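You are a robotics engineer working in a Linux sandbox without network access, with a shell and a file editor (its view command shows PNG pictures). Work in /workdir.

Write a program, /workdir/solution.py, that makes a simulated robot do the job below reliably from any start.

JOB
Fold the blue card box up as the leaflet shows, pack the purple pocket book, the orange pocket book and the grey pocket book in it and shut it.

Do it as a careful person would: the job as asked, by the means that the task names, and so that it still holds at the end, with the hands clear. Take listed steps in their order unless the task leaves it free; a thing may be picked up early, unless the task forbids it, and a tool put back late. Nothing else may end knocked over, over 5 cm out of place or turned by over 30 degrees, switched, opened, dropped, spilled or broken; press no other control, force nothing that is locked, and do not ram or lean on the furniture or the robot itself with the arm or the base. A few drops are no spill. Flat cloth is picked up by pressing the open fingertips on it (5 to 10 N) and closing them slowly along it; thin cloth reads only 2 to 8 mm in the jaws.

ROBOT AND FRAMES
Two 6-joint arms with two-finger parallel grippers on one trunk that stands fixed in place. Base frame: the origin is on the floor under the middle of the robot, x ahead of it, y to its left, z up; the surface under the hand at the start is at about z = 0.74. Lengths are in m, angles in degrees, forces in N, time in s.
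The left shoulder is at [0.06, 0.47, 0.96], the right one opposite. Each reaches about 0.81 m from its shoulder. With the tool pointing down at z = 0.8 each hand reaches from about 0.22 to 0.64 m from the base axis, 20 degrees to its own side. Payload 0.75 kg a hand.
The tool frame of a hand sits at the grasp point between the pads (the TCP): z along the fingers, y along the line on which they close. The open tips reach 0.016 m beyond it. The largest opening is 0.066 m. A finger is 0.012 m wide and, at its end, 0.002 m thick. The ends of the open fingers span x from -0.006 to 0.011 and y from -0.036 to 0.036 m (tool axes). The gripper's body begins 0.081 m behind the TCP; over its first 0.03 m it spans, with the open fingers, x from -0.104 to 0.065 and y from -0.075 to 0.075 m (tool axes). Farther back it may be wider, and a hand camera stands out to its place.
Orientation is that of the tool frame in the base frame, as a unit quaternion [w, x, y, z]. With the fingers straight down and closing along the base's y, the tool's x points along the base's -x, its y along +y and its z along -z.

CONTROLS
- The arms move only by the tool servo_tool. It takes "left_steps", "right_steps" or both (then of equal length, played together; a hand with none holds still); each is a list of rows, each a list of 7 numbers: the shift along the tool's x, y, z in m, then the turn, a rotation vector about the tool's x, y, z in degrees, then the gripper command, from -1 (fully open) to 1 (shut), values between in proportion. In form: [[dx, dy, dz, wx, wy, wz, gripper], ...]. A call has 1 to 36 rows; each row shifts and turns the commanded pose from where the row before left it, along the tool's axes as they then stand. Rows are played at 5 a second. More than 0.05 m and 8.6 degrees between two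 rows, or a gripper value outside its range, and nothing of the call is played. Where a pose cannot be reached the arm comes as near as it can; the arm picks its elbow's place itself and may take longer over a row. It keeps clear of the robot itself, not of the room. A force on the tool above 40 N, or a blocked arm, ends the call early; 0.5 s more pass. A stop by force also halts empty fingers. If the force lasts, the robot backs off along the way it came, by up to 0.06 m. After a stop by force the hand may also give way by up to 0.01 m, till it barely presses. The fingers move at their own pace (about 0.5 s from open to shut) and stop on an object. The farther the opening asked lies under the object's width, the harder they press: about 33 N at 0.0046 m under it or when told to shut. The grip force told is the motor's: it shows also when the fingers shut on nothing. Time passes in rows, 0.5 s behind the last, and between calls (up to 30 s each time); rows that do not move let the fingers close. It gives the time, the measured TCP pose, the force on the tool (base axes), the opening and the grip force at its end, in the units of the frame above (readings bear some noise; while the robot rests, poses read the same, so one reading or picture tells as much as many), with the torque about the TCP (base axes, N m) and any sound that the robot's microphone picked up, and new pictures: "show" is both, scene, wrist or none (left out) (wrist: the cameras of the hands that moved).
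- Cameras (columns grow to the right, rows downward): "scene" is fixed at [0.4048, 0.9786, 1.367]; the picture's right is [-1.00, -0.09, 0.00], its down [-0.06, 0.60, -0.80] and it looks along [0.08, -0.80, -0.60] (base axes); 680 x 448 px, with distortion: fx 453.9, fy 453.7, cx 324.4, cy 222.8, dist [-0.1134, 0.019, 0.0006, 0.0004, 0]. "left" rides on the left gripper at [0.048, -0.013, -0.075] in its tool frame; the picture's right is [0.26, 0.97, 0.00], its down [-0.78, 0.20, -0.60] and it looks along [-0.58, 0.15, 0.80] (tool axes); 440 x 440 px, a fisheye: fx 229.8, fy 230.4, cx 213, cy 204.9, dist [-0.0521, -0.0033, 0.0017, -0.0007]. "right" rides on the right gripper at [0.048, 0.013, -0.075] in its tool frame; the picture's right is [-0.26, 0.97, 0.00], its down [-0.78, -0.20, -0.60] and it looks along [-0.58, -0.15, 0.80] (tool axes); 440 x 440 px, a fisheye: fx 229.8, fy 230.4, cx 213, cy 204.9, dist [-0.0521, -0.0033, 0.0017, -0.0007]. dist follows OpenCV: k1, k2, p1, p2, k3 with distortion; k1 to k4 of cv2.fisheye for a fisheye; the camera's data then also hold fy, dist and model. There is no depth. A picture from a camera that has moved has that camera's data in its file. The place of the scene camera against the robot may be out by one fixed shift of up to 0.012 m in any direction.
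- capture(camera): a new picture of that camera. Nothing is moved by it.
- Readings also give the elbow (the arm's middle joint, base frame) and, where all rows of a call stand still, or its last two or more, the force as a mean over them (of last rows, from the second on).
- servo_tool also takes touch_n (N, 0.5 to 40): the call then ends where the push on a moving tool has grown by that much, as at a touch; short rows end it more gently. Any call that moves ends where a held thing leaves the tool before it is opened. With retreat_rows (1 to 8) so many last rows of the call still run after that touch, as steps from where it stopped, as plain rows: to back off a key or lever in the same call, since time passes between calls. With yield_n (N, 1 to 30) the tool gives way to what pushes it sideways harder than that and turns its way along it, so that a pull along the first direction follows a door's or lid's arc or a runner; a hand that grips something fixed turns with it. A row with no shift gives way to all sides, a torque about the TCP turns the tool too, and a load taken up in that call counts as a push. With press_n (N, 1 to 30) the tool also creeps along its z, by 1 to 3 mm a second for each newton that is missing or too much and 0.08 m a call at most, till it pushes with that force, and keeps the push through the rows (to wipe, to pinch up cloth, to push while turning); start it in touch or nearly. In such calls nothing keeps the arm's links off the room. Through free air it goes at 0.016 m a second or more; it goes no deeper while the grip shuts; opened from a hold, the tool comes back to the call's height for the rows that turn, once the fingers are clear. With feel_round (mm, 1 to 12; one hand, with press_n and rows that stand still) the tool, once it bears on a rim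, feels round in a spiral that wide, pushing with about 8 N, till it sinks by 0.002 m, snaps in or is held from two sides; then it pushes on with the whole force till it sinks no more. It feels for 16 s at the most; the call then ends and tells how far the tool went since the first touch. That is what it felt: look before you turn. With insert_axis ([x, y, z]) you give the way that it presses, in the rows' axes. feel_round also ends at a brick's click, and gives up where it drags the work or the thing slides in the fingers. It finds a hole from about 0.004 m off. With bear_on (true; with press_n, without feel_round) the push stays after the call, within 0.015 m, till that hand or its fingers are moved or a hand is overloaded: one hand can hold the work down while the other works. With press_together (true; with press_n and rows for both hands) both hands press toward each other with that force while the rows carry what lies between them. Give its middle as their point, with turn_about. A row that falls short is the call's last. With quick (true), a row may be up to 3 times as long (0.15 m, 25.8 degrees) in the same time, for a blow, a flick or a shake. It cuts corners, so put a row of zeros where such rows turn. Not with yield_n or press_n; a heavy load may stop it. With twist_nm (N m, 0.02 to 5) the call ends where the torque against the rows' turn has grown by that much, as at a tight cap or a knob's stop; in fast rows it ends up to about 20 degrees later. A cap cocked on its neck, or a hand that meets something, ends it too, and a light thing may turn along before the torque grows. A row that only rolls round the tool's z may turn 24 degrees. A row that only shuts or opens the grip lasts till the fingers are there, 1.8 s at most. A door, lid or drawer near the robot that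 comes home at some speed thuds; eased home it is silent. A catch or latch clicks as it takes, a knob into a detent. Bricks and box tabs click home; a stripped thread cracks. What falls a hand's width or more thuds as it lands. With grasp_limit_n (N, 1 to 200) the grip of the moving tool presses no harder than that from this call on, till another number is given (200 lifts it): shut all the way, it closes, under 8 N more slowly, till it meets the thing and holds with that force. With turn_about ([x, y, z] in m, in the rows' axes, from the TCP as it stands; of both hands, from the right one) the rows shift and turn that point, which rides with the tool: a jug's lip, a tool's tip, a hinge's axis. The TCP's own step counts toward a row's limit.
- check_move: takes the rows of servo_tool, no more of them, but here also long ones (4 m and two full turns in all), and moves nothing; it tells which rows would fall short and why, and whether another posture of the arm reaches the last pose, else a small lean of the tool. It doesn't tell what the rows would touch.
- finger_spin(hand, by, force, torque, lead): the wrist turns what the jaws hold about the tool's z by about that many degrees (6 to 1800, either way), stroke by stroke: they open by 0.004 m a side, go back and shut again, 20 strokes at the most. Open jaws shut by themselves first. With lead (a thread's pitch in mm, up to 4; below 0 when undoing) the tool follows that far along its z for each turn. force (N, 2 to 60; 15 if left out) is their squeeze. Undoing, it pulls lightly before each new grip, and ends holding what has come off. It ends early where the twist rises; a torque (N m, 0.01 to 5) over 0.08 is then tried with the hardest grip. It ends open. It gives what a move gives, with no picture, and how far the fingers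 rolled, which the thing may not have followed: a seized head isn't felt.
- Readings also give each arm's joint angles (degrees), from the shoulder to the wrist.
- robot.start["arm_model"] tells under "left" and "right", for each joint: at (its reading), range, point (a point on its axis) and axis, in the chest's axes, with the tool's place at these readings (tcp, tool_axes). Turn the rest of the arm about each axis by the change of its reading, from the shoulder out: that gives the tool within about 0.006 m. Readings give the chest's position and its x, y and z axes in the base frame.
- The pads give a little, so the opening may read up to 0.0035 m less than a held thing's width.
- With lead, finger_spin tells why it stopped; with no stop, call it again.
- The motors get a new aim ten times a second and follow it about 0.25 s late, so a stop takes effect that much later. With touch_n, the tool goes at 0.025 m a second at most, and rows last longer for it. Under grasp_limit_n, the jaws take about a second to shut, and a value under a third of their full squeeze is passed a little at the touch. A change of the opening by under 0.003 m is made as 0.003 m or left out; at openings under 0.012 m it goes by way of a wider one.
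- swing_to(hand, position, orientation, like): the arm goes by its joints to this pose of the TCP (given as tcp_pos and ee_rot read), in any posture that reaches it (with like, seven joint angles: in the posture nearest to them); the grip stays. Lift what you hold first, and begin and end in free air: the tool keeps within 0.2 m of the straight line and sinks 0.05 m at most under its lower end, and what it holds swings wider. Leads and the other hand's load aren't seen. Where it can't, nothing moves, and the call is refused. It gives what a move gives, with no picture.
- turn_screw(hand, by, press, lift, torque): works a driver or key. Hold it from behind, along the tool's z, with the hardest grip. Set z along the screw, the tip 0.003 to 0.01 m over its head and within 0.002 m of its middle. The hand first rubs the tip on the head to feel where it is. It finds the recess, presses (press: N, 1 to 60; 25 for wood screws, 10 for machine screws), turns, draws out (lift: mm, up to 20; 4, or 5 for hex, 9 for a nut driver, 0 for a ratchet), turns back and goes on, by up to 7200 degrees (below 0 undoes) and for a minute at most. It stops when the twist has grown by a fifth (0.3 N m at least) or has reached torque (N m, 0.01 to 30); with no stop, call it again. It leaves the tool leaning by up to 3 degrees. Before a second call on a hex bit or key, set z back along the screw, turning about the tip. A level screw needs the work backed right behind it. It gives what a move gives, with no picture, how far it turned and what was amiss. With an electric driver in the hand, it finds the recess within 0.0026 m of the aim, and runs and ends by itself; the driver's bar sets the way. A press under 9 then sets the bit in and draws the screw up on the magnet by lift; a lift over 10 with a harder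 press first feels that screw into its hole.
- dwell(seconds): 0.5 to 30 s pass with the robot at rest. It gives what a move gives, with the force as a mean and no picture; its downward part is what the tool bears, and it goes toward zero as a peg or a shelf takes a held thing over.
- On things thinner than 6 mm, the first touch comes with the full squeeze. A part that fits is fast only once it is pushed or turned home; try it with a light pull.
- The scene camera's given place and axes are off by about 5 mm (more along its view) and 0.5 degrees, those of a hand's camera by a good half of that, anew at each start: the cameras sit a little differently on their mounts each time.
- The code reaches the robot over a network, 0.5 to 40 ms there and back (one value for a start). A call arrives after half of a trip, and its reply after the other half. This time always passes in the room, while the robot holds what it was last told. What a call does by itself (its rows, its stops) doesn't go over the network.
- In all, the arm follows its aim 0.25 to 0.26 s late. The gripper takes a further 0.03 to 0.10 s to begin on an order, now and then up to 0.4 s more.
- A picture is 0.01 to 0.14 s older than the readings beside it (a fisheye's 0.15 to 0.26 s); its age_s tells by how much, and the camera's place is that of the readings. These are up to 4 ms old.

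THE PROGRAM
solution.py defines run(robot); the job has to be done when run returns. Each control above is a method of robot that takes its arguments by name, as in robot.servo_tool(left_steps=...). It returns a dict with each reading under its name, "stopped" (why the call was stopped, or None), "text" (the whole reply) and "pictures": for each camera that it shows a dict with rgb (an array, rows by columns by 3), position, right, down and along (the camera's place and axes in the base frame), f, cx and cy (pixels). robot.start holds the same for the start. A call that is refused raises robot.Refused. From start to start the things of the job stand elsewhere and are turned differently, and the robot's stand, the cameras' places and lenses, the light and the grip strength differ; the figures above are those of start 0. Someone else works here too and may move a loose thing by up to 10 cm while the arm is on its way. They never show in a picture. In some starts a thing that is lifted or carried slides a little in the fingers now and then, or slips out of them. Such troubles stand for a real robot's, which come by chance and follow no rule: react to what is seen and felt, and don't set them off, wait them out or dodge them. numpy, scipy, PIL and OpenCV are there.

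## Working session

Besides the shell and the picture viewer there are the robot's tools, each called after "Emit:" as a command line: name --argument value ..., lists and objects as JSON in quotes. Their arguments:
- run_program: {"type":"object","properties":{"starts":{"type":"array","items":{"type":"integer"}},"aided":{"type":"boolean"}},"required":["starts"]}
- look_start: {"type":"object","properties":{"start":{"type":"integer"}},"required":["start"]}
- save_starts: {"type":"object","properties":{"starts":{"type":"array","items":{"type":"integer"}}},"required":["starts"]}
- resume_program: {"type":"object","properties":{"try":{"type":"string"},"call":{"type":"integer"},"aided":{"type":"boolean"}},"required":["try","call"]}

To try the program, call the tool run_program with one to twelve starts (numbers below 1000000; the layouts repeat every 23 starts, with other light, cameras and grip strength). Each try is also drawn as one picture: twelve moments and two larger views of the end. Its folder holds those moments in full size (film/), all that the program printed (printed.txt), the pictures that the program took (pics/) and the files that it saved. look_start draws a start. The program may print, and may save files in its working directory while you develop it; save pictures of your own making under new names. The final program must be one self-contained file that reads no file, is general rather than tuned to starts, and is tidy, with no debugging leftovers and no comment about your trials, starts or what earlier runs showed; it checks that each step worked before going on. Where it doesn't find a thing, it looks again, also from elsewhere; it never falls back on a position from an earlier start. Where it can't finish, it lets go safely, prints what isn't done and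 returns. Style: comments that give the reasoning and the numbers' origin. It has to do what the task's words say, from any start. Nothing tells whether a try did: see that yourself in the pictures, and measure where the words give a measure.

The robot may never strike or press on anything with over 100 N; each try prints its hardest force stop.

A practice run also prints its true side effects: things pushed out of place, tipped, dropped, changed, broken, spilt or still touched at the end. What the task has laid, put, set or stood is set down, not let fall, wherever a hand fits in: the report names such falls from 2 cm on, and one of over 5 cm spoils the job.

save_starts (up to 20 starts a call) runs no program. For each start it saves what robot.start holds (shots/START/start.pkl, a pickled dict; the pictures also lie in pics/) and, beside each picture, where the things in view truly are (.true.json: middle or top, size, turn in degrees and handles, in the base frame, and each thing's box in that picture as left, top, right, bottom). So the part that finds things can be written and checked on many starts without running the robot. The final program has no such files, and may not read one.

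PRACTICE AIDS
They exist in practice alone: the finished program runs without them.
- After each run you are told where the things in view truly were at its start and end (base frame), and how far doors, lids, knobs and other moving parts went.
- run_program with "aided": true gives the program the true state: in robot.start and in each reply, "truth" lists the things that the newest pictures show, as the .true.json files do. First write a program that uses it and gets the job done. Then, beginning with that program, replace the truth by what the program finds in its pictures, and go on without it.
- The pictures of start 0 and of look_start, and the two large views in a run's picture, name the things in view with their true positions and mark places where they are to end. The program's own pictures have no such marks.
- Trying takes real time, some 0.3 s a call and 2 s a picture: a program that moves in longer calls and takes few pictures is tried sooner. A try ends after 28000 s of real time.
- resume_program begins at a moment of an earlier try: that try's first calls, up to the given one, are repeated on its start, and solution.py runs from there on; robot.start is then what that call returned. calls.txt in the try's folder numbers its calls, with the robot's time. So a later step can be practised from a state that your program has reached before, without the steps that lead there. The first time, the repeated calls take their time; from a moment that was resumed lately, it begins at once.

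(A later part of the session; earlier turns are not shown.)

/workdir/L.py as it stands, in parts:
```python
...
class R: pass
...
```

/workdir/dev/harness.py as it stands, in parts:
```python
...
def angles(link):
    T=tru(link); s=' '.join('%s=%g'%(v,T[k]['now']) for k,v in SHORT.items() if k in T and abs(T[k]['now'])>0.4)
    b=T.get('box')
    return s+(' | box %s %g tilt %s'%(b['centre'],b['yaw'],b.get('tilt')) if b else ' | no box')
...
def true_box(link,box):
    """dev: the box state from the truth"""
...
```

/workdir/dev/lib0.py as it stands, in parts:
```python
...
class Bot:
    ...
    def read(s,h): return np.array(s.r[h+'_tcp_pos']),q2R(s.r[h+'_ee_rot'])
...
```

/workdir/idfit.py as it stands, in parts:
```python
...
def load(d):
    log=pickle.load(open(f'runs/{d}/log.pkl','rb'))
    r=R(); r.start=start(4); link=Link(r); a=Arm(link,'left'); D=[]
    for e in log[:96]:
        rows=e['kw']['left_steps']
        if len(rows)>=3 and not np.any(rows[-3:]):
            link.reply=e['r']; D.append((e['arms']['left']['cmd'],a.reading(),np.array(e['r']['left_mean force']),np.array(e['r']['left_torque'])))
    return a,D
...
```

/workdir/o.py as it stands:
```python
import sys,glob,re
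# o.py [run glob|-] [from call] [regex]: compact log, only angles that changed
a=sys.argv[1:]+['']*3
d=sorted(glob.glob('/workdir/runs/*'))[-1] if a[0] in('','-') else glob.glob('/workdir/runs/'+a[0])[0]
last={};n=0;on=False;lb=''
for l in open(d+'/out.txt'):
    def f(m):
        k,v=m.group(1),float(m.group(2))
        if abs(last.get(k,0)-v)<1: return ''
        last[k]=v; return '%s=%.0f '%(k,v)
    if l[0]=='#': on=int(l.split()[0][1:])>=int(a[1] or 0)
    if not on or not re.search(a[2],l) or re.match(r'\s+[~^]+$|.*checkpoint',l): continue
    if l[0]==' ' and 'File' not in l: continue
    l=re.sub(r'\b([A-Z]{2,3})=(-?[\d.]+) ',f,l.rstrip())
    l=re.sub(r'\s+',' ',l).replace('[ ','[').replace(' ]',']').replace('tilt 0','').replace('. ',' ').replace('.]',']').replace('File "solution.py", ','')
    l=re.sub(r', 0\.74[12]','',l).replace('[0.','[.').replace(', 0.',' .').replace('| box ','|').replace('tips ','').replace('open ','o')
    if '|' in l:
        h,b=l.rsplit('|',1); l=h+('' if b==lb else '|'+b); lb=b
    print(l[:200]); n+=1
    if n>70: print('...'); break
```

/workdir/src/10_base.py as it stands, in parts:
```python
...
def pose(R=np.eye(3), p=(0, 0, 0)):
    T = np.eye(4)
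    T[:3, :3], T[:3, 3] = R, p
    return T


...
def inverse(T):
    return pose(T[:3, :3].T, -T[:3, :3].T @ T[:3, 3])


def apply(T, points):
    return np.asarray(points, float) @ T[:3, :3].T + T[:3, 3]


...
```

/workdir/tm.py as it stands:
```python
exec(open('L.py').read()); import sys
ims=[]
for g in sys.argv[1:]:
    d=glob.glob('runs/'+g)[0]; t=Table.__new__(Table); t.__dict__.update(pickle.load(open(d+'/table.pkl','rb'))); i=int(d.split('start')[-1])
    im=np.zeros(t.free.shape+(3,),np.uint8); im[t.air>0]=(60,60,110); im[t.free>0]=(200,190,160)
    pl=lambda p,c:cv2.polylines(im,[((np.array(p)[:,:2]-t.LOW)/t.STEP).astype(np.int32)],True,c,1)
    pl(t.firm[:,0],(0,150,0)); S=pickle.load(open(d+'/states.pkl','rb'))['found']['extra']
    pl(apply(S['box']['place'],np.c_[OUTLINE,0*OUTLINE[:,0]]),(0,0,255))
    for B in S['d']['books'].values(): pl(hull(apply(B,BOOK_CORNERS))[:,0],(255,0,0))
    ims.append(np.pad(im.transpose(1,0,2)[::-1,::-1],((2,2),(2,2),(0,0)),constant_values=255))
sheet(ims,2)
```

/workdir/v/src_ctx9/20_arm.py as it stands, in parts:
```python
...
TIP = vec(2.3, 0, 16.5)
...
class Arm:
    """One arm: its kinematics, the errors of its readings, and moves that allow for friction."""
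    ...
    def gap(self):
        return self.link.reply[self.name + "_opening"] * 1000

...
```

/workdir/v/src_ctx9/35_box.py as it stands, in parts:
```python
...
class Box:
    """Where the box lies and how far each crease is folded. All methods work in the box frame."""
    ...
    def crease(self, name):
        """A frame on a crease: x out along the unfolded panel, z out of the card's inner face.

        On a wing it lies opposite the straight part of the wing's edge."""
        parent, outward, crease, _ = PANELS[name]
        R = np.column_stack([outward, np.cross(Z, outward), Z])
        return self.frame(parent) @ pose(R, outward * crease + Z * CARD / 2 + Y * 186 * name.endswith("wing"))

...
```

```bash
cd /workdir && cat src/40_blank.py src/45_books.py; cat mock.py
```

```text
# --------------------------------------------------------------------------------- the flat blank

# The box frame has its origin on the table under the middle of the base, x along the base's long
# side and y towards the lid. The outline (right half) was measured in hand camera pictures.
CARD = 3.0
HALF_OUTLINE = [(0, -165.3), (42, -165.3), (43, -168.2), (75, -168.2), (76, -165.3), (101, -165.3),
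                (104.2, -119), (106.2, -112), (106.2, -64), (109.8, -64), (109.8, -120.7),
                (143.5, -120.7), (153, -100), (153, -61), (154.8, -61), (154.8, 61), (152.8, 61),
                (152.8, 95.3), (143.2, 116), (110, 116), (110, 64), (106.2, 64), (106.2, 112),
                (102.2, 112), (102.2, 117.5), (115, 122.4), (126.7, 134.7), (137.2, 151.8),
                (142, 164.5), (142, 207.8), (102.2, 222.8), (102.2, 230), (96.3, 230), (86.3, 269.1),
                (0, 269.1)]
OUTLINE = np.array(HALF_OUTLINE + [(-x, y) for x, y in HALF_OUTLINE[-2:0:-1]], float)
SLOTS = [np.array([(x, -60), (x, -55.3), (x + 36, -55.3), (x + 36, -60)]) for x in (41, -77)]


def edge_samples(polygon, spacing=3.0):
    """Points along the longer edges of an anticlockwise polygon, with their outward normals."""
    points, normals = [], []
    for a, b in zip(polygon, np.roll(polygon, -1, 0)):
        length = np.linalg.norm(b - a)
        if length >= 12:
            t = (b - a) / length
            for s in np.arange(3, length - 2.9, spacing):
                points.append([*(a + t * s), CARD])
                normals.append([t[1], -t[0], 0])
    return np.array(points), np.array(normals)


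BLANK_EDGE, BLANK_NORMAL = (np.vstack(part) for part in zip(*map(edge_samples, [OUTLINE] + SLOTS)))


def match_blank(camera, centre, reach, yaws):
    """The place of the flat blank that best explains a picture's blue and wood, and its score."""
    step, half = 5.0, 300.0
    low, high = centre - reach - half, centre + reach + half
    blue = blueness(camera.plan_view(on_table(0, 0, 0), low, high + 1, step))
    evidence = (blue > 0.12).astype(np.float32) - (blue < -0.15)
    size = int(2 * half / step) + 1
    best = (-np.inf, None)
    for yaw in yaws:
        mask = np.zeros((size, size), np.uint8)
        corners = (OUTLINE @ rot_z(yaw)[:2, :2].T + half) / step
        cv2.fillPoly(mask, [np.round(corners * 16).astype(np.int32)], 1, shift=4)
        template = 2.0 * mask - cv2.dilate(mask, np.ones((9, 9)))
        score = cv2.matchTemplate(evidence, template.astype(np.float32), cv2.TM_CCORR)
        row, column = np.unravel_index(np.argmax(score), score.shape)
        if score[row, column] / mask.sum() > best[0]:
            best = (score[row, column] / mask.sum(), on_table(*(low + half + step * vec(column, row)), yaw))
    return best


def nudged(T, x):
    """A pose shifted by x[:3] and turned about its own origin by x[3:], both in outer axes."""
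    return pose(rot(x[3:6]) @ T[:3, :3], T[:3, 3] + x[:3])


def card_edge(camera, points, normals, radius):
    """Search the picture across some edge points for the steepest step from blue card to wood.

    Returns their pixels, their normals in the picture, the step's offset and whether one is there."""
    pixels = camera.project(points)
    tangent = camera.project(points + np.cross(Z, normals)) - pixels
    normal = tangent[:, ::-1] * [1, -1] / (np.linalg.norm(tangent, axis=1)[:, None] + 1e-9)
    normal *= np.sign(((camera.project(points + normals) - pixels) * normal).sum(1))[:, None]
    s, index = np.arange(-radius - 2, radius + 2.01, 0.5), np.arange(len(points))
    line = pixels[:, None] + normal[:, None] * s[None, :, None]
    c = camera.sample(camera.rgb[..., 2] - camera.rgb[..., 0], line)
    b = camera.sample(camera.rgb.sum(-1) + 20, line) + 1e-3
    fall = c[:, 2:-6] - c[:, 6:-2]
    fits = (c[:, :-8] > 0.1 * b[:, :-8]) & (c[:, 8:] < -0.12 * b[:, 8:]) & (b[:, 8:] > 100)
    k = np.argmax(fall * fits * (1 - 0.3 * np.abs(s[4:-4]) / radius), 1)
    found = fits[index, k] & (k > 0) & (k < fall.shape[1] - 1) & (fall[index, k] > 20)
    k = np.clip(k, 1, fall.shape[1] - 2)
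    before, peak, after = fall[index, k - 1], fall[index, k], fall[index, k + 1]
    between = np.clip(0.5 * (before - after) / np.minimum(before - 2 * peak + after, -1e-6), -1, 1)
    return pixels, normal, s[4:-4][k] + 0.5 * between, found


def fit_blank(camera, place):
    """Fit the camera's pose in the box frame to the flat blank's outline.

    Returns the pose, its information matrix and the number of edge points that agree with it."""
    T = inverse(place) @ camera.pose
    for radius in (20, 12, 6, 4, 3, 3):
        pixels, normal, offset, found = card_edge(camera.placed(T), BLANK_EDGE, BLANK_NORMAL, radius)
        J = np.column_stack([((camera.project(BLANK_EDGE, nudged(T, d)) - pixels) * normal).sum(1) / 0.01
                             for d in 0.01 * np.eye(6)])
        damping = np.diag([0.003] * 3 + [0.02] * 3) * radius
        x = np.zeros(6)
        for n in range(8):
            weight = found / (1 + ((offset - J @ x) / max(0.4, 0.6 * radius / (2 + n))) ** 2)
            x = np.linalg.solve(J.T @ (J * weight[:, None]) + damping, J.T @ (weight * offset))
        T = nudged(T, x)
    return T, J.T @ (J * weight[:, None]), int((found & (np.abs(offset - J @ x) < 0.7)).sum())


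def tip_corners(opening):
    return np.array([TIP_CORNER * (1, side, 1) + (0, side * opening / 2, 0) for side in (-1, 1)])


def find_tips(camera, mount):
    """The topmost pixels of the two fingertips, where they stand against the blue card."""
    blurred = cv2.GaussianBlur(camera.raw, (0, 0), 0.8)
    found = []
    for corner in tip_corners(camera.opening):
        x0, y0 = (camera.project(corner, mount) - (25, 35)).astype(int)
        patch = cv2.resize(blurred[y0:y0 + 70, x0:x0 + 50], None, fx=4, fy=4, interpolation=cv2.INTER_CUBIC)
        if blueness(patch[:20]).min() < 0.05:
            continue
        contrast = patch[..., 2] - patch[..., 0]
        finger = contrast < (np.percentile(contrast[:40], 50) + np.percentile(contrast, 2)) / 2
        count, labels = cv2.connectedComponents(finger.astype(np.uint8))
        touching = labels[-1][labels[-1] > 0]
        if len(touching):
            rows, columns = np.nonzero(labels == np.bincount(touching).argmax())
            top = vec(columns[rows <= rows.min() + 1].mean(), rows.min())
            if 8 < top[0] < 192 and top[1] > 20:
                found.append((corner, (top + 0.5) / 4 - 0.5 + (x0, y0)))
    return found


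def calibrate(arm, views, tips, box):
    """Find the joint offsets, camera mount and blank's place that best explain all views of it.

    Returns that place, and how far the worst of the views puts the blank from it."""
    whiten = [np.linalg.cholesky(np.linalg.inv(np.linalg.inv(info) + np.diag([0.04] * 3 + [0.0025] * 3))).T
              for _, _, info in views]

    def unpack(x):
        mount = pose(arm.given_mount[:3, :3] @ rot(x[9:12]), arm.given_mount[:3, 3] + x[6:9])
        return x[:6], mount, on_table(*(box[:2, 3] + x[12:14]), yaw_of(box) + x[14])

    def residuals(x):
        offsets, mount, place = unpack(x)
        # The errors to be expected, from the robot's description.
        out = [x / vec(1, 1, 1, 4, 4, 4, 4, 4, 4, 0.4, 0.4, 0.4, 100, 100, 20)]
        for (camera, seen, _), W in zip(views, whiten):
            T = inverse(place) @ arm.forward(camera.joints + offsets) @ mount
            out.append(W @ np.r_[T[:3, 3] - seen[:3, 3], turn_of(T[:3, :3] @ seen[:3, :3].T)])
        out += [(views[0][0].project(corner, mount) - pixel) / 0.6 for corner, pixel in tips]
        return np.concatenate(out)

    x = gauss_newton(residuals, np.zeros(15))
    arm.offsets, arm.mount, place = unpack(x)
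    return place, max(apart(place, arm.forward(camera.joints + arm.offsets) @ arm.mount @ inverse(seen))[0]
                      for camera, seen, _ in views)


# ----------------------------------------------------------------------------------------- books

# A book's frame lies in the middle of its underside, with y along its long side.
BOOK = vec(54, 82, 17)
BOOK_CORNERS = np.array([(-1, -1, 0), (1, -1, 0), (1, 1, 0), (-1, 1, 0)]) * BOOK / 2
PACKING_ORDER = ("purple", "orange", "grey")
# Redness and blueness of each thing, as Camera.tint gives them.
TINTS = {"wood": (0, 0), "card": (0, 1.02), "purple": (0.83, 0.56), "orange": (0.3, -0.12), "grey": (0, 0.49)}


def colour_masks(tint):
    """Which pixels show which thing. The fingers and the fisheye's rim are black and show none."""
    distance = [np.linalg.norm(tint[..., :2] - t, axis=-1) for t in TINTS.values()]
    nearest = np.where((tint[..., 2] > -1.2) | (tint[..., 1] > 0.95), np.argmin(distance, 0), len(TINTS))
    return {name: nearest == n for n, name in enumerate([*TINTS, "none"])}


def match_book(cover, hidden, step, yaws, rim, band, combine):
    """The book-sized rectangle at whose sides `cover` falls most from a rim inside to a band outside.

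    Returns its score, its middle in mm from the image's corner, and its yaw."""
    half = int(70 / step)
    grid = np.moveaxis(np.mgrid[-half:half + 1, -half:half + 1][::-1], 0, -1) * step
    # What is hidden may or may not be cover, so it counts against the rectangle either way.
    within, beyond = (np.where(hidden, value, cover).astype(np.float32) for value in (0.3, 0.5))
    best = (-np.inf, None, None)

    def mean_in_strip(image, out, along, low, high):
        shape = np.clip(0.5 + np.minimum(np.minimum(out - low, high - out), along) / step, 0, 1)
        return cv2.matchTemplate(image, (shape / shape.sum()).astype(np.float32), cv2.TM_CCORR)

    for yaw in yaws:
        local = grid @ rot_z(yaw)[:2, :2]
        sides = [(way * local[..., k] - BOOK[k] / 2, BOOK[1 - k] / 2 - 2 - np.abs(local[..., 1 - k]))
                 for k in (0, 1) for way in (-1, 1)]
        score = combine([mean_in_strip(within, *side, *rim) - mean_in_strip(beyond, *side, *band) for side in sides])
        row, column = np.unravel_index(np.argmax(score), score.shape)
        if score[row, column] > best[0]:
            best = (score[row, column], (vec(column, row) + half) * step, yaw)
    return best


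def find_book(camera, colour, frame, reach):
    """The pose of a book that lies on a frame's xy plane, within reach of its origin, and a score.

    The score is near 1 for a whole book in plain view and about 0 where there is none."""
    top, low = frame @ up(BOOK[2]), -np.ones(2) * reach - 72
    tint = camera.tint(camera.plan_view(top, low, -low, 3.0))
    if colour == "orange":
        # Overexposed, this book looks like wood; but it is always redder than the wood round it.
        redness = tint[..., 0] * (tint[..., 1] < 0.22)
        around = cv2.medianBlur(np.clip(128 + 200 * redness, 0, 255).astype(np.uint8), 51) / 200 - 0.64
        cover = np.clip((redness - around) / 0.2, -0.3, 1) * (tint[..., 1] < 0.22)
    else:
        cover = np.maximum(0, 1 - np.linalg.norm(tint[..., :2] - TINTS[colour], axis=-1) / np.linalg.norm(TINTS[colour]))
    # Dark planks are nearly as orange, but have no four sharp sides; so the worst side counts most.
    score, spot, yaw = match_book(cover, tint[..., 2] < -1.7, 3.0, np.arange(0, 180, 9), (-12, -2), (8, 17),
                                  lambda steps: 0.7 * np.min(steps, 0) + 0.3 * np.mean(steps, 0))
    # Once more and finely, with this cover's very colour, which tells it from its darker spine.
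    low = low + spot - 84
    tint = camera.tint(camera.plan_view(top, low, low + 169, 1.0))
    own = np.median(tint[60:109, 60:109].reshape(-1, 3), 0)
    cover = np.exp(-(((tint - own) / (0.2, 0.25, 0.35)) ** 2).sum(-1))
    _, spot, yaw = match_book(cover, tint[..., 2] < -2, 1.0, yaw + np.arange(-15, 15.1, 1.5), (-7, 0), (0, 7),
                              lambda steps: np.mean(steps, 0))
    return frame @ pose(rot_z(yaw), (*(low + spot), 0)), score


# kinematic dry run: no physics, no pictures
exec(open('L.py').read())
import sys
exec(open('dev/hooks.py').read()); RESUME=FROM=UNTIL=None; exec(open(sys.argv[1]).read())
Arm.lag=lambda self,q,h: np.zeros(6)
class Mock:
    def __init__(s,i):
        s.start=dict(start(i)); s.i=i; s.t=0; s.warn=[]; s.calls=0; s.pics=0
    def servo_tool(s,**kw):
        s.calls+=1; r=dict(stopped=None,text='heard: click, click')
        for n in ('left','right'):
            if n+'_steps' not in kw: continue
            arm=s.link.arms[n]; q=arm.reading(); T=arm.forward(q); rows=kw[n+'_steps']; assert 0<len(rows)<=36; s.t+=len(rows)/5+.5
            for row in rows:
                T=T@pose(rot(row[3:6]),np.array(row[:3])*1000); q=arm.joints(T,q); hand=apply(T,HAND_POINTS)
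                bad=[k for k,b in dict(limit=(q<JOINT_MIN).any() or (q>JOINT_MAX).any(),stand=np.maximum(hand[:,0]-172,hand[:,2]-838).min()<0,table=hand[40:,2].min()<745,sing=abs(q[4])<5,thing=s.hits(T,(1-row[6])*33)).items() if b]
                if bad:
                    w=n[0]+':'+bad[0]+'@'+'/'.join(f.name for f in traceback.extract_stack()[-9:-4] if f.name not in('<lambda>','attempt','main'))
                    if w not in s.warn: s.warn.append(w)
            o=(1-rows[-1][6])*33; st=[f.name for f in traceback.extract_stack()]
            if kw.get('grasp_limit_n')==9: o+=8
            if o<1: o=53 if 'carry' in st else 8.3 if 'roll' in st or 'slide' in st or 'seat_tabs' in st else 2
            r.update({n+'_joint angles':np.insert(q,2,0),n+'_tcp_pos':T[:3,3]/1000,n+'_opening':o/1000})
        return r
    def hits(s,T,o):
        p=apply(T,np.vstack([finger(-1,o),finger(1,o)])); p=p[p[:,2]<TABLE+27]
        if not len(p) or 'carry' in [f.name for f in traceback.extract_stack()]: return False
        return any((np.abs(apply(inverse(B),p)[:,:2])<BOOK[:2]/2+2).all(1).any() for B in s.J.books.values())
    def dwell(s,seconds): s.t+=seconds; return dict(text='',stopped=None)
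def look(self): self.link.robot.pics+=1; self.link.robot.t+=1; return self
Arm.look=look
def find_things(self):
    r=self.link.robot; r.link=self.link; r.J=self; T=truth0(r.i); P=lambda t:on_table(*np.array(t['centre'][:2])*1000,t['yaw'])
    place=P(T['box']); self.box=Box(place); r.books={c:P(T[c+' pocket book']) for c in PACKING_ORDER}
    self.use(self.left).park()
    for a in (self.left,self.right): self.survey(self.use(a),place)
    self.find_books(PACKING_ORDER)
    t=self.table=Table.__new__(Table); t.free=np.zeros((534,267),np.uint8); o=apply(place,np.c_[OUTLINE,0*OUTLINE[:,0]])
    t.paint(t.free,np.array([(x,y) for x in (min(215,o[:,0].min()),o[:,0].max()+40) for y in (-650,o[:,1].max())]),1,0)
    for k,v in T.items():
        if 'block' in k: t.paint(t.free,apply(P(v),BOOK_CORNERS*.6),0,5)
    t.paint(t.free,o,1,21); t.firm=hull(np.vstack([o]+[apply(B,BOOK_CORNERS) for B in r.books.values()])); t.air=np.zeros_like(t.free); t.paint(t.air,np.vstack([o+(x,y,0) for x in (0,-300) for y in (0,300)]),1,21)
Bench.find_things=find_things
find_cut_edge=lambda *a:88
match_blank=lambda c,*a:(1,None); fit_blank=lambda *a:(0,0,0)
match_box=lambda c,box,*a:(box,1); fit_box=lambda c,box,*a:(box,99)
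def find_book(c,colour,frame,reach):
    B=c.link.robot.books[colour]; J=c.link.robot.J
    return (J.whereabouts(colour) if J.table else B),0.9
Bench.check_box=Bench.check_book=Bench.rep=lambda *a,**k:None
Bench.mark=lambda s,n:say(n)
for i in (list(map(int,sys.argv[2:])) or range(23)):
    r=Mock(i); OUT.clear(); t0=time.time(); err=''
    try: main(r)
    except Failed as e: err='FAILED '+str(e)+' '+'/'.join(f.name for f in traceback.extract_tb(sys.exc_info()[2])[2:])
    out=' '.join(w[1][:2]+w[2][0] if w[1]=='carry' else '>'+','.join(str(round(float(x))) for x in re.findall(r'-?[\d.]+',' '.join(w[2:]))) if w[1]=='slide' else w[1][:3] for w in map(str.split,OUT) if w[1] not in PACKING_ORDER+('SOUND',))
    out=re.sub('fou |sid |inn |fro |rol |loc cal cal cal ','',out)
    print(i,'%ds c%d'%(r.t,time.time()-t0),out,*r.warn,err,flush=True)
```

```bash
cd /workdir && cat L.py && python3 tm.py 080_start0 080_start8 080_start11 080_start21
```

```text
import glob
exec(''.join(open(f).read() for f in sorted(glob.glob('/workdir/src/*.py')))+open('/workdir/dev/harness.py').read())
import json
def last(): return sorted(glob.glob('/workdir/runs/*'))[-1]
def truth0(i):
    T={}
    for c in ['scene','left','right']:
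        for t in json.load(open(f'/workdir/shots/{i}/pics/000_{c}.true.json'))['things']: T[t['name'].replace('blue card box','').strip() or 'box']=t
    return T
def start(i): return pickle.load(open(f'/workdir/shots/{i}/start.pkl','rb'))
class R: pass
def cams(d,lo=0):
    "all hand pictures of a run, placed as the program had them"
    i=int(d.split('start')[-1]); LOG=pickle.load(open(d+'/log.pkl','rb')); out=[]
    link=R(); link.reply={}
    for e in LOG:
        link.reply={**link.reply,**e['r']}
        for name in ('left','right'):
            if name in e['r'].get('pictures',{}) and e['n']>lo and e['control']=='servo_tool':
                arm=Arm.__new__(Arm); arm.__dict__.update(e['arms'][name]['all']); arm.link=link
                link.call=lambda *a,**k:e['r']; c=arm.look(); c.n=e['n']; c.name=name; c.truth=tru(link); out.append(c)
    return out
def sheet(ims,cols,f='v/a.png',scale=1):
    h=max(i.shape[0] for i in ims); w=max(i.shape[1] for i in ims); rows=(len(ims)+cols-1)//cols
    S=np.zeros((h*rows,w*cols,3),np.uint8)
    for n,i in enumerate(ims): S[n//cols*h:n//cols*h+i.shape[0],n%cols*w:n%cols*w+i.shape[1]]=np.clip(i,0,255)
    cv2.imwrite(f,cv2.resize(S[...,::-1],None,fx=scale,fy=scale,interpolation=cv2.INTER_AREA))
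```

View /workdir/v/a.png

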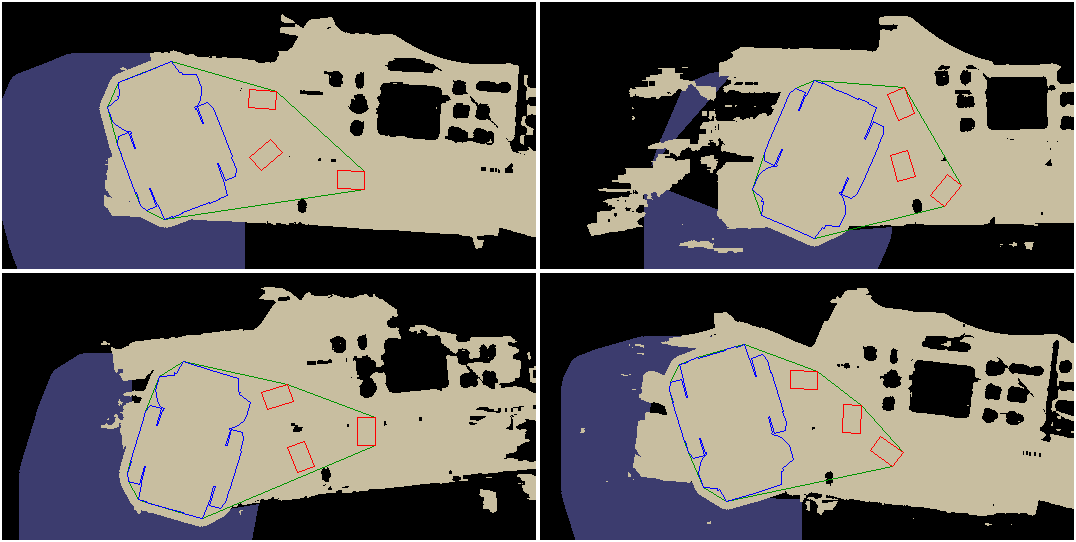

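```bash
cd /workdir && cp -r src v/src_ctx10 && python3 o.py '079*' 0 'push|over|tuck|free|home|up|hold' | tail -16; echo; python3 o.py 080_start11 958
```

```text
#771 push [73.1 -69.7 115.7] [73.2 -3.7 116] o66.0 1.2 F [0 2 4] RBE=90 BW=90 LID=45 FL=55 LW=92 |[.329 .227] -75 
#773 over [72.4 -51.1 132.2] [72.6 -4.1 114.6] o50.2 0.1 F [-4 -4 1] LID=47 
#774 tuck 147 [72.6 -57.6 110.4] [72.6 -12.8 104.3] o45.2 0.1 F [5 5 -1] LID=55 
#775 tuck 149 [73 -56.8 98.6] [72.9 -14.5 101.5] o42.4 0.4 F [6 1 -0] LID=59 FL=69 
#776 tuck 151 [73.2 -50.6 90.7] [73.1 -12.8 99.6] o38.8 1.0 F [4 -0 1] BW=84 LID=67 FL=79 
#777 tuck 155 [73.1 -49.9 79.5] [73 -16.4 93.1] o36.2 0.9 F [-0 -2 5] LID=71 FL=91 RW=91 
#778 tuck 159 [73.3 -51.5 69.5] [73.1 -19.6 86.7] o36.2 1.1 F [-1 -3 3] BW=85 LID=75 FL=93 LW=91 
#779 tuck 164 [73.9 -52.6 59.9] [73.8 -22.6 79.9] o36.0 0.2 F [1 -1 4] LID=77 FL=96 
#780 upright [71.7 -67 77.9] [71.4 -18.7 78.5] o48.4 1.1 F [-5 -0 4] FL=93 
#781 free [72.2 -68 77.4] [71.9 -19.8 77.8] o48.2 0.2 F [-3 -1 3] |[.329 .226] -75 
#782 home [71.3 -74.2 64.3] [71.2 -26 64.3] o48.2 0.3 F [1 1 4] BW=87 LID=85 FL=92 |[.327 .226] -76 
#783 home [71.3 -75.7 56.3] [71.3 -27.5 56.3] o48.2 0.0 F [0 1 4] LID=90 FL=89 
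#784 home [71.2 -76 50.2] [71.1 -27.8 50.2] o48.2 0.3 F [2 1 4] LID=94 FL=86 
#786 up [72.9 -76 56.2] [72.9 -28 56.5] o48.0 0.0 F [-0 0 -4] 
#787 up [73.1 -76.2 62.4] [73 -28.2 62.7] o48.0 0.1 F [1 -0 -4] 
#788 up [73.3 -76.9 92.6] [73.6 -28.9 92.8] o48.0 0.1 F [1 1 -4] 

#958 see 0.98 184 err [-1.7 -1.2] 0.3 wt-3 iw+4 LS=90 RS=90 LFE=90 RFE=90 LBE=88 RBE=87 FW=89 WT=93 IW=86 |[.32 .24] -106 
#958 slide [333.99 203.17] -76
#971 see 0.98 168 err [-1.8 -0.3] 0.2 lbe+2 wt-4 iw+4 |[.334 .201] -78 
#983 hold [91.4 -45.5 47.5] [91.4 -45.5 47.5] o0.0 17.6 F [5 -4 24] RS=92 |[.335 .203] -78 
#992 grip [75.4 230.7 24.3] [75.4 232.5 24.4] o1.8 28.9 F [5 9 -0] FL=90 RW=92 
#994 lift [72.4 115 177.8] [72.4 116.7 178.4] o1.8 29.4 F [8 6 -1] RBE=89 BW=62 LID=11 FL=38 |[.333 .203] -77 
#998 behind [75 155 50.6] [75.3 221 50] o66.0 0.1 F [1 1 2] BW=27 FL=58 
#1000 push [69.6 -70.7 111.8] [69.8 -4.7 111.8] o66.0 0.0 F [1 1 4] RBE=90 BW=90 LID=49 
#1002 over [69.9 -48.2 130.2] [70.2 -1.4 112.5] o50.1 0.0 F [-4 -3 3] LID=48 
#1003 tuck 147 [68 -55.4 111.5] [67.4 -9.6 105.7] o46.2 0.6 F [5 5 -0] LID=55 
#1004 tuck 149 [70.2 -56 101.7] [70 -13.8 104.4] o42.3 0.2 F [6 3 -0] LID=58 FL=67 
#1005 tuck 151 [71.2 -51.5 94] [71.2 -12.8 102.5] o39.6 0.4 F [6 2 -1] BW=85 LID=66 FL=74 
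#1006 tuck 155 [71.3 -54.7 76.4] [71.5 -21.5 89.5] o35.7 0.5 F [3 -2 5] LID=74 FL=77 
#1007 tuck 159 [69 -51.8 69.1] [69.3 -22.4 85.3] o33.6 2.2 F [2 -2 8] LID=75 FL=90 
#1008 tuck 164 [69.3 -51.7 64.8] [69.5 -23.2 83.7] o34.2 4.6 F [-2 -4 16] FL=92 RW=93 
#1010 free [74.8 -67.9 81.7] [75.2 -19.6 82] o48.3 0.1 F [-5 -2 12] RS=91 LID=76 FL=90 
#1011 the left arm was stopped in row 6 (left hand): the force on the tool passed its limit at 48 N (the readings are from after the stop); the commanded pose is now the measured one
#1022 see 0.96 117 err [-1.9 0.5] 0.2 wt-5 iw+6 bw+3 lid+15 fl-4 LBE=89 WT=95 IW=84 LW=90 RW=92 |[.333 .202] -77 
```

```bash
cd /workdir && for s in 0 11 21; do echo == $s; python3 o.py 080_start$s 0 ' top 45 ' | cut -c1-150; done
```

```text
== 0
#63 left side top 45 d=13 o=55.5/61.0 O=54.7 [-8.2 -0.2 2] [27.3 -0.1 37.7] o50.3 8.3 F [9 7 22] LS=55 |[.435 .379] -69 
#75 left side top 45 d=18 o=56.2/60.3 O=43.2 [-15.8 -0.1 2.5] [4.7 -0.2 22.4] o28.5 0.0 F [6 4 14] LS=108 |[.435 .375] -70 
#110 right side top 45 d=13 o=61.8/61.0 O=54.7 [24.7 -2.4 39.9] [-12.6 -2.3 3] o52.5 7.0 F [7 2 18] LS=91 RS=58 LBE=-30 |[.434 .372] -71 
#123 right side top 45 d=18 o=59.2/60.3 O=43.3 [3.8 0.1 24] [-17.9 0.2 2.9] o30.3 0.0 F [7 4 14] RS=110 |[.432 .375] -71 
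#233 wall top top 45 d=9 o=58.8/62.5 O=57.6 [-6.3 0.9 2.1] [32.1 0.5 40.7] o54.4 5.8 F [12 -4 23] RS=91 LFE=88 RFE=88 LBE=89 RBE=88 WT=40 IW=15 |[.421
#245 wall top top 45 d=11 o=59.6/62.1 O=54.2 [-9.9 -0.1 1.9] [26.9 -0.2 38.8] o52.2 6.0 F [12 -5 26] WT=60 IW=13 |[.424 .391] -68 
#257 wall top top 45 d=16 o=57.0/61.8 O=47.1 [-13.2 1.1 2.5] [10.6 0.8 25.8] o33.3 0.1 F [8 -3 12] WT=91 |[.427 .391] -68 
#312 front wall top 45 d=5 o=52.9/53.1 O=49.7 [-3.5 0.3 2.3] [31.3 -0.3 37.1] o49.2 7.7 F [12 -6 27] FW=50 WT=96 IW=2 |[.432 .393] -69 
#470 front wall top 45 d=5 o=55.9/50.1 O=45.3 [25.6 3.6 37.9] [-9.6 3.9 3] o49.6 3.9 F [14 -5 26] LS=88 RS=75 RFE=100 FW=52 WT=102 |[.385 .236] -95 
#487 front wall top 45 d=5 o=48.8/47.5 O=42.2 [22.7 2.2 31.2] [-6 2.5 3] o40.3 3.7 F [13 -4 22] RS=79 RFE=109 FW=72 WT=92 |[.387 .239] -95 
#502 front wall top 45 d=5 o=40.3/42.6 O=36.3 [16.9 1.5 25.5] [-6.8 1.6 2.6] o32.9 0.1 F [13 -5 24] RS=86 LFE=113 RFE=117 FW=91 WT=82 |[.388 .241] -95
== 11
#65 left side top 45 d=13 o=58.8/61.0 O=54.7 [-12.2 2.1 2.3] [17.4 2.1 30.7] o41.1 0.0 F [5 3 13] LS=3 |[.351 .347] -106 
#77 left side top 45 d=13 o=58.2/61.0 O=54.4 [-10.4 2.8 2.5] [21.2 2.8 32.9] o43.8 0.0 F [5 4 12] LS=17 |[.347 .337] -105 
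#90 left side top 45 d=14 o=55.2/60.6 O=50.3 [-12.2 1.1 2.4] [21.4 1.8 35.4] o47.1 4.4 F [6 5 18] LS=71 |[.345 .332] -104 
#103 left side top 45 d=22 o=43.8/60.1 O=32.2 [-17.7 3.9 2] [2.6 4.2 22.1] o28.5 0.0 F [8 6 19] LS=104 |[.341 .324] -103 
#156 right side top 45 d=13 o=61.5/61.0 O=54.7 [19.1 -1.1 33.1] [-11.9 -0.8 3] o43.2 0.1 F [5 5 14] LS=94 RS=16 LBE=-38 |[.335 .313] -104 
#168 right side top 45 d=14 o=57.0/60.6 O=50.9 [20.5 -0.8 37] [-13.9 -0.2 3.1] o48.3 4.9 F [5 2 21] RS=72 |[.336 .319] -105 
#181 right side top 45 d=22 o=53.1/60.1 O=31.3 [-1.5 -0.7 22.2] [-21.4 -0.4 2.7] o27.9 0.1 F [4 -2 21] RS=116 |[.335 .32] -105 
#345 wall top top 45 d=9 o=58.8/62.5 O=57.6 [-11.6 1.7 2.5] [20.4 1.3 33.3] o44.4 0.0 F [7 -1 9] LS=92 RS=92 LFE=86 RFE=88 LBE=88 RBE=88 |[.407 .32] -
#360 wall top top 45 d=9 o=59.7/62.5 O=57.6 [-12.2 0.6 2.6] [20.3 0.5 33.8] o45.0 0.0 F [10 -3 11] |[.41 .32] -96 
#371 wall top top 45 d=9 o=58.2/62.5 O=57.6 [-11.7 0.8 2.7] [20.6 0.7 33.6] o44.7 0.0 F [7 -2 10] |[.415 .32] -96 
#383 wall top top 45 d=9 o=59.4/62.5 O=57.6 [-12.5 1.1 2.8] [19.3 1.1 33.8] o44.4 0.0 F [8 -2 10] |[.42 .32] -95 
#395 wall top top 45 d=9 o=60.3/62.5 O=57.6 [-12.3 2.9 2.4] [21.5 2.5 35.6] o47.4 0.2 F [8 -0 13] WT=12 IW=-1 |[.432 .318] -95 
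#408 wall top top 45 d=10 o=60.6/62.3 O=56.0 [-11.4 -0.8 2.5] [26.7 -0.8 41.2] o54.3 5.1 F [14 -4 24] WT=53 IW=14 |[.433 .318] -95 
#424 wall top top 45 d=14 o=56.4/61.8 O=49.8 [-16.3 1.5 2.7] [16.9 0.8 35.8] o46.8 4.8 F [14 -3 20] WT=71 IW=12 |[.438 .316] -96 
#440 wall top top 45 d=20 o=40.5/61.6 O=35.8 [-20.5 1.4 2.1] [-0.7 1.2 21.7] o27.9 0.1 F [13 -2 17] WT=95 IW=9 |[.45 .314] -96 
#472 front wall top 45 d=5 o=51.3/53.1 O=49.7 [-8.1 2.3 2.8] [20.5 2 31] o40.2 3.6 F [11 -2 16] LFE=88 FW=28 WT=120 IW=2 |[.462 .311] -96 
#491 front wall top 45 d=5 o=48.3/50.5 O=45.9 [-7.7 0.8 2.4] [23.8 0.5 34.2] o44.7 5.2 F [15 -3 23] LS=90 FW=61 WT=83 |[.466 .31] -96 
#506 front wall top 45 d=5 o=40.5/46.9 O=41.5 [-6.4 0.2 2.7] [18.9 0 27.9] o35.7 4.1 F [15 -3 21] LFE=89 RFE=89 FW=81 |[.467 .31] -96 
#615 left lid wing top 45 d=21 o=60.3/61.0 O=50.2 [-18.5 -1.6 2.8] [15.5 -1.5 36.3] o47.7 7.6 F [8 13 23] WT=93 IW=86 LW=69 |[.309 .206] -104 
#632 left lid wing top 45 d=27 o=50.4/60.2 O=17.4 [-25.9 0.4 2.4] [-5.2 -0 22.8] o29.1 0.0 F [8 13 22] RS=90 LW=117 |[.307 .206] -103 
#664 right lid wing top 45 d=21 o=41.7/60.9 O=49.6 [9.5 -11.6 27.1] [-15.1 -12.5 2.9] o34.5 0.1 F [6 2 28] LW=92 |[.304 .218] -103 
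#682 right lid wing top 45 d=21 o=42.9/61.0 O=50.0 [11.7 -11.5 26.4] [-12.5 -12.6 2.7] o33.9 0.1 F [5 3 30] |[.309 .229] -104 
#700 right lid wing top 45 d=21 o=41.1/61.0 O=50.1 [13.4 -9.4 26.5] [-11.1 -10 2.6] o34.2 0.1 F [5 2 29] |[.318 .239] -104 
#726 right lid wing top 45 d=21 o=63.3/61.0 O=50.2 [13.7 -3.2 37.1] [-21.2 -3.9 2.6] o49.2 8.3 F [4 3 32] RW=72 |[.33 .245] -105 
#745 right lid wing top 45 d=28 o=46.5/60.1 O=18.4 [-5.1 -0.7 23] [-26.1 -1 2.4] o29.4 0.0 F [7 6 26] RW=115 |[.331 .245] -105 
#765 lid flap top 45 d=22 o=61.5/61.0 O=49.6 [-39.4 1.2 3.3] [-2.3 1.5 36.6] o49.8 6.6 F [10 0 15] FL=67 RW=92 |[.311 .256] -105 
== 21
#66 left side top 45 d=13 o=60.8/61.0 O=54.7 [18.2 -3.7 33.7] [-13.7 -3.7 2.2] o44.9 0.0 F [5 4 17] LS=23 |[.495 .34] 106 
#83 left side top 45 d=16 o=57.3/60.4 O=47.5 [13.8 -2.1 33.5] [-18 -2 2.3] o44.5 5.2 F [4 1 22] LS=84 |[.493 .343] 105 
#152 right side top 45 d=13 o=60.5/61.0 O=54.7 [-11.9 -0.4 2.4] [26.3 -0.4 39.7] o53.4 6.9 F [8 7 22] LS=92 RS=59 LFE=-33 |[.484 .358] 105 
#164 right side top 45 d=17 o=56.2/60.3 O=44.5 [-15 0.5 2.5] [8.3 0.4 24.9] o32.4 0.1 F [6 4 14] RS=105 |[.484 .359] 105 
#294 wall top top 45 d=9 o=61.6/62.5 O=57.6 [-6.2 3.5 2.8] [30.8 3.3 39.9] o52.3 6.3 F [8 -1 17] RS=92 LFE=82 RFE=86 LBE=88 RBE=87 WT=40 IW=13 |[.459 
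#310 wall top top 45 d=11 o=58.9/62.1 O=54.4 [-11.3 1.2 2.4] [25.6 1.4 38.9] o51.9 5.9 F [5 -2 19] WT=58 |[.454 .333] 128 
#323 wall top top 45 d=15 o=58.9/61.8 O=47.4 [-17.1 1.3 2.3] [6.9 1.3 25.7] o33.5 0.0 F [4 -2 17] WT=95 IW=12 |[.453 .332] 128 
#355 front wall top 45 d=5 o=52.3/53.1 O=49.7 [-5.8 1.3 2.4] [28.8 1.7 36.3] o48.4 7.2 F [4 -1 22] LS=88 RS=90 LFE=85 RFE=87 FW=49 WT=90 IW=2 |[.45 .3
#374 front wall top 45 d=5 o=46.0/46.6 O=41.1 [-6.2 1.6 2.5] [22.8 1.5 31.4] o41.0 4.8 F [7 -3 19] LS=86 LFE=88 RFE=88 FW=75 WT=82 |[.447 .331] 129 
#389 front wall top 45 d=5 o=38.6/40.9 O=34.2 [-6.5 2.5 2.4] [17.1 2.6 25.6] o33.1 6.9 F [4 -0 21] RS=88 LFE=101 RFE=96 FW=91 WT=78 |[.444 .331] 130 
```

```bash
cd /workdir && cat > tr.py <<'E'
# tr.py run name from to: fingertips in the true crease frame
exec(open('L.py').read()); exec(open('dev/hooks.py').read()); import sys
d=glob.glob('runs/'+sys.argv[1])[0]; LOG=pickle.load(open(d+'/log.pkl','rb')); link=R(); link.reply={}
rng=[tuple(map(int,a.split('-'))) for a in sys.argv[3:]]
for e in LOG:
    link.reply={**link.reply,**e['r']}
    if any(a<=e['n']<=b for a,b in rng):
        arm=Arm.__new__(Arm); arm.__dict__.update(e['arms']['left']['all']); arm.link=link
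        B=true_box(link,Box(np.eye(4))); C=B.place@(B.crease(sys.argv[2]) if sys.argv[2]!='-' else np.eye(4)); T=inverse(C)@arm.pose(); o=arm.gap()
        t=sorted([apply(T,TIP+(0,s*o/2,0)) for s in (-1,1)],key=lambda p:p[0] if sys.argv[2]!='-' else p[1])
        print(e['n'],np.round(t[0],1),np.round(t[1],1),'o%.1f'%o,link.reply['left_grasp_force'],np.round(C[:3,:3].T@link.reply['left_contact_force']),np.round(C[:3,:3].T@link.reply['left_torque'],2),B.angles.get(sys.argv[2]),B.place[:2,3].round(1))
E
python3 tr.py 080_start11 'wall top' 340-345 366-371 403-408; echo; python3 tr.py 080_start0 'wall top' 228-233; echo; python3 tr.py 080_start21 'wall top' 289-294
```

```text
340 [-5.5 -1.5  4.9] [60.4 -0.8  1.2] o66.0 0.1 [-4.  2. -5.] [0.02 0.   0.02] 0.2 [401.2 321.4]
341 [-6.5 -0.7  0.9] [59.4 -0.4 -2. ] o66.0 0.0 [ 2. -1.  3.] [-0.07 -0.16  0.02] 0.2 [401.2 321.4]
342 [-6.8 -0.8  0.9] [59.2 -0.6 -1.9] o66.0 0.0 [ 0. -0.  2.] [0.01 0.04 0.02] 0.2 [401.2 321.4]
343 [-4.6 -1.   0.9] [54.1 -0.9 -1.5] o58.8 3.4 [ 1. -0.  6.] [ 0.06  0.22 -0.03] 0.2 [400.  321.6]
344 [-3.4 -0.9  0.8] [53.9 -0.9  1. ] o57.3 11.7 [ 2. -0. 12.] [0.1  0.56 0.02] 1.8 [400.  321.6]
345 [-2.6 -1.5  2.5] [29.4 -1.8 33.3] o44.4 0.0 [ 7. -1.  9.] [ 0.02  0.09 -0.03] 0.1 [407.1 319.9]
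366 [-7.4 -2.1  5.8] [58.6 -1.7  3.4] o66.0 0.1 [-2.  1.  3.] [-0.08 -0.15  0.01] 0.3 [409.1 321.2]
367 [-6.9 -1.7  1. ] [59.  -1.5 -1.7] o66.0 0.0 [-0. -1.  4.] [-0.04 -0.13  0.06] 0.3 [409.1 321.2]
368 [-6.8 -1.9  1. ] [58.9 -1.8 -1.8] o65.7 0.0 [-3.  1. 14.] [ 0.18 -0.42 -0.01] 0.3 [409.1 321.2]
369 [-4.3 -1.9  0.9] [53.9 -2.5 -1. ] o58.2 3.3 [ 2. -0.  6.] [ 0.01 -0.03  0.03] 0.5 [407.9 321.5]
370 [-4.2 -2.   0.8] [54.  -2.7  0.9] o58.2 3.4 [ 3. -3. 14.] [ 0.03  0.6  -0.19] 1.7 [407.9 321.5]
371 [-3.3 -2.3  2.7] [29.  -2.7 33.6] o44.7 0.0 [ 7. -2. 10.] [0.03 0.13 0.  ] 0.2 [415.  320.5]
403 [-7.9 -1.8  5.8] [58.1 -1.4  6. ] o66.0 0.1 [0. 0. 3.] [0.01 0.08 0.  ] 12.0 [432.3 318.6]
404 [-8.1 -3.   0.8] [57.9 -2.3  0.7] o66.0 0.0 [-2. -0.  5.] [-0.03 -0.12  0.06] 12.0 [432.3 318.6]
405 [-8.2 -3.   0.7] [57.5 -2.3  0.5] o65.7 0.0 [-1. -0. 17.] [-0.09  0.41  0.11] 12.0 [432.3 318.6]
406 [-7.9 -2.9  0.8] [52.7 -2.4  1.2] o60.6 5.7 [ 6. -2. 13.] [0.02 0.43 0.03] 12.1 [431.4 318.6]
407 [-7.9 -2.9  0.8] [52.7 -2.5  1.3] o60.6 6.1 [ 6. -4. 23.] [0.07 0.67 0.05] 12.1 [431.4 318.6]
408 [-8.  -3.2  2.5] [30.1 -2.9 41.2] o54.3 5.1 [14. -4. 24.] [ 0.09  0.14 -0.01] 53.1 [433.1 317.5]

228 [-11.4   0.2   4.2] [54.4 -0.   0.5] o65.9 0.1 [ 1. -1.  2.] [-0.12 -0.12  0.02] 0.0 [422.2 389.8]
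229 [-11.8   2.    0.9] [54.   1.6 -2.9] o65.9 0.2 [ 1. -2.  2.] [-0.16 -0.09 -0.05] 0.0 [422.2 389.7]
230 [-11.7   2.2   0.9] [53.7  1.7 -2.7] o65.5 0.1 [1. 0. 8.] [-0.09 -0.27  0.  ] 0.0 [422.2 389.7]
231 [-9.3  2.5  0.7] [49.4  1.9 -1.5] o58.8 6.0 [ 3.  1. 14.] [-0.09  0.23  0.05] 0.1 [421.4 389.2]
232 [-9.2  2.3  0.7] [49.6  1.7  0.5] o58.8 5.8 [ 1. -0. 14.] [ 0.17  0.6  -0.03] 1.3 [421.4 389.2]
233 [-9.6  1.9  2.2] [28.7  1.3 40.8] o54.4 5.8 [12. -4. 23.] [-0.07  0.22 -0.07] 39.7 [421.4 389.2]

289 [-6.9  1.5  6.1] [59.   1.8  3.6] o65.9 0.0 [ 8. -7. -4.] [ 0.12  0.08 -0.02] 0.1 [461.1 339.7]
290 [-8.1  3.2  1.1] [57.7  3.5 -1.6] o65.9 0.0 [-3.  2.  5.] [0.14 0.05 0.02] 0.1 [461.1 339.7]
291 [-7.8  3.2  0.8] [58.   3.5 -1.9] o65.9 0.0 [ 3. -3. 14.] [0.22 0.33 0.04] 0.1 [461.1 339.7]
292 [-7.9  3.1  1. ] [53.6  3.2 -1.7] o61.6 4.1 [ 0. -1.  8.] [-0.06 -0.02  0.  ] 0.1 [462.1 340.3]
293 [-7.7  3.2  0.8] [53.9  3.2  0.1] o61.6 3.7 [ 7. -4. 17.] [0.04 0.71 0.04] 1.4 [462.1 340.3]
294 [-1.8  3.6  2.8] [35.1  3.  39.9] o52.3 6.3 [ 8. -1. 17.] [-0.03  0.04 -0.13] 39.5 [458.5 338.3]
```

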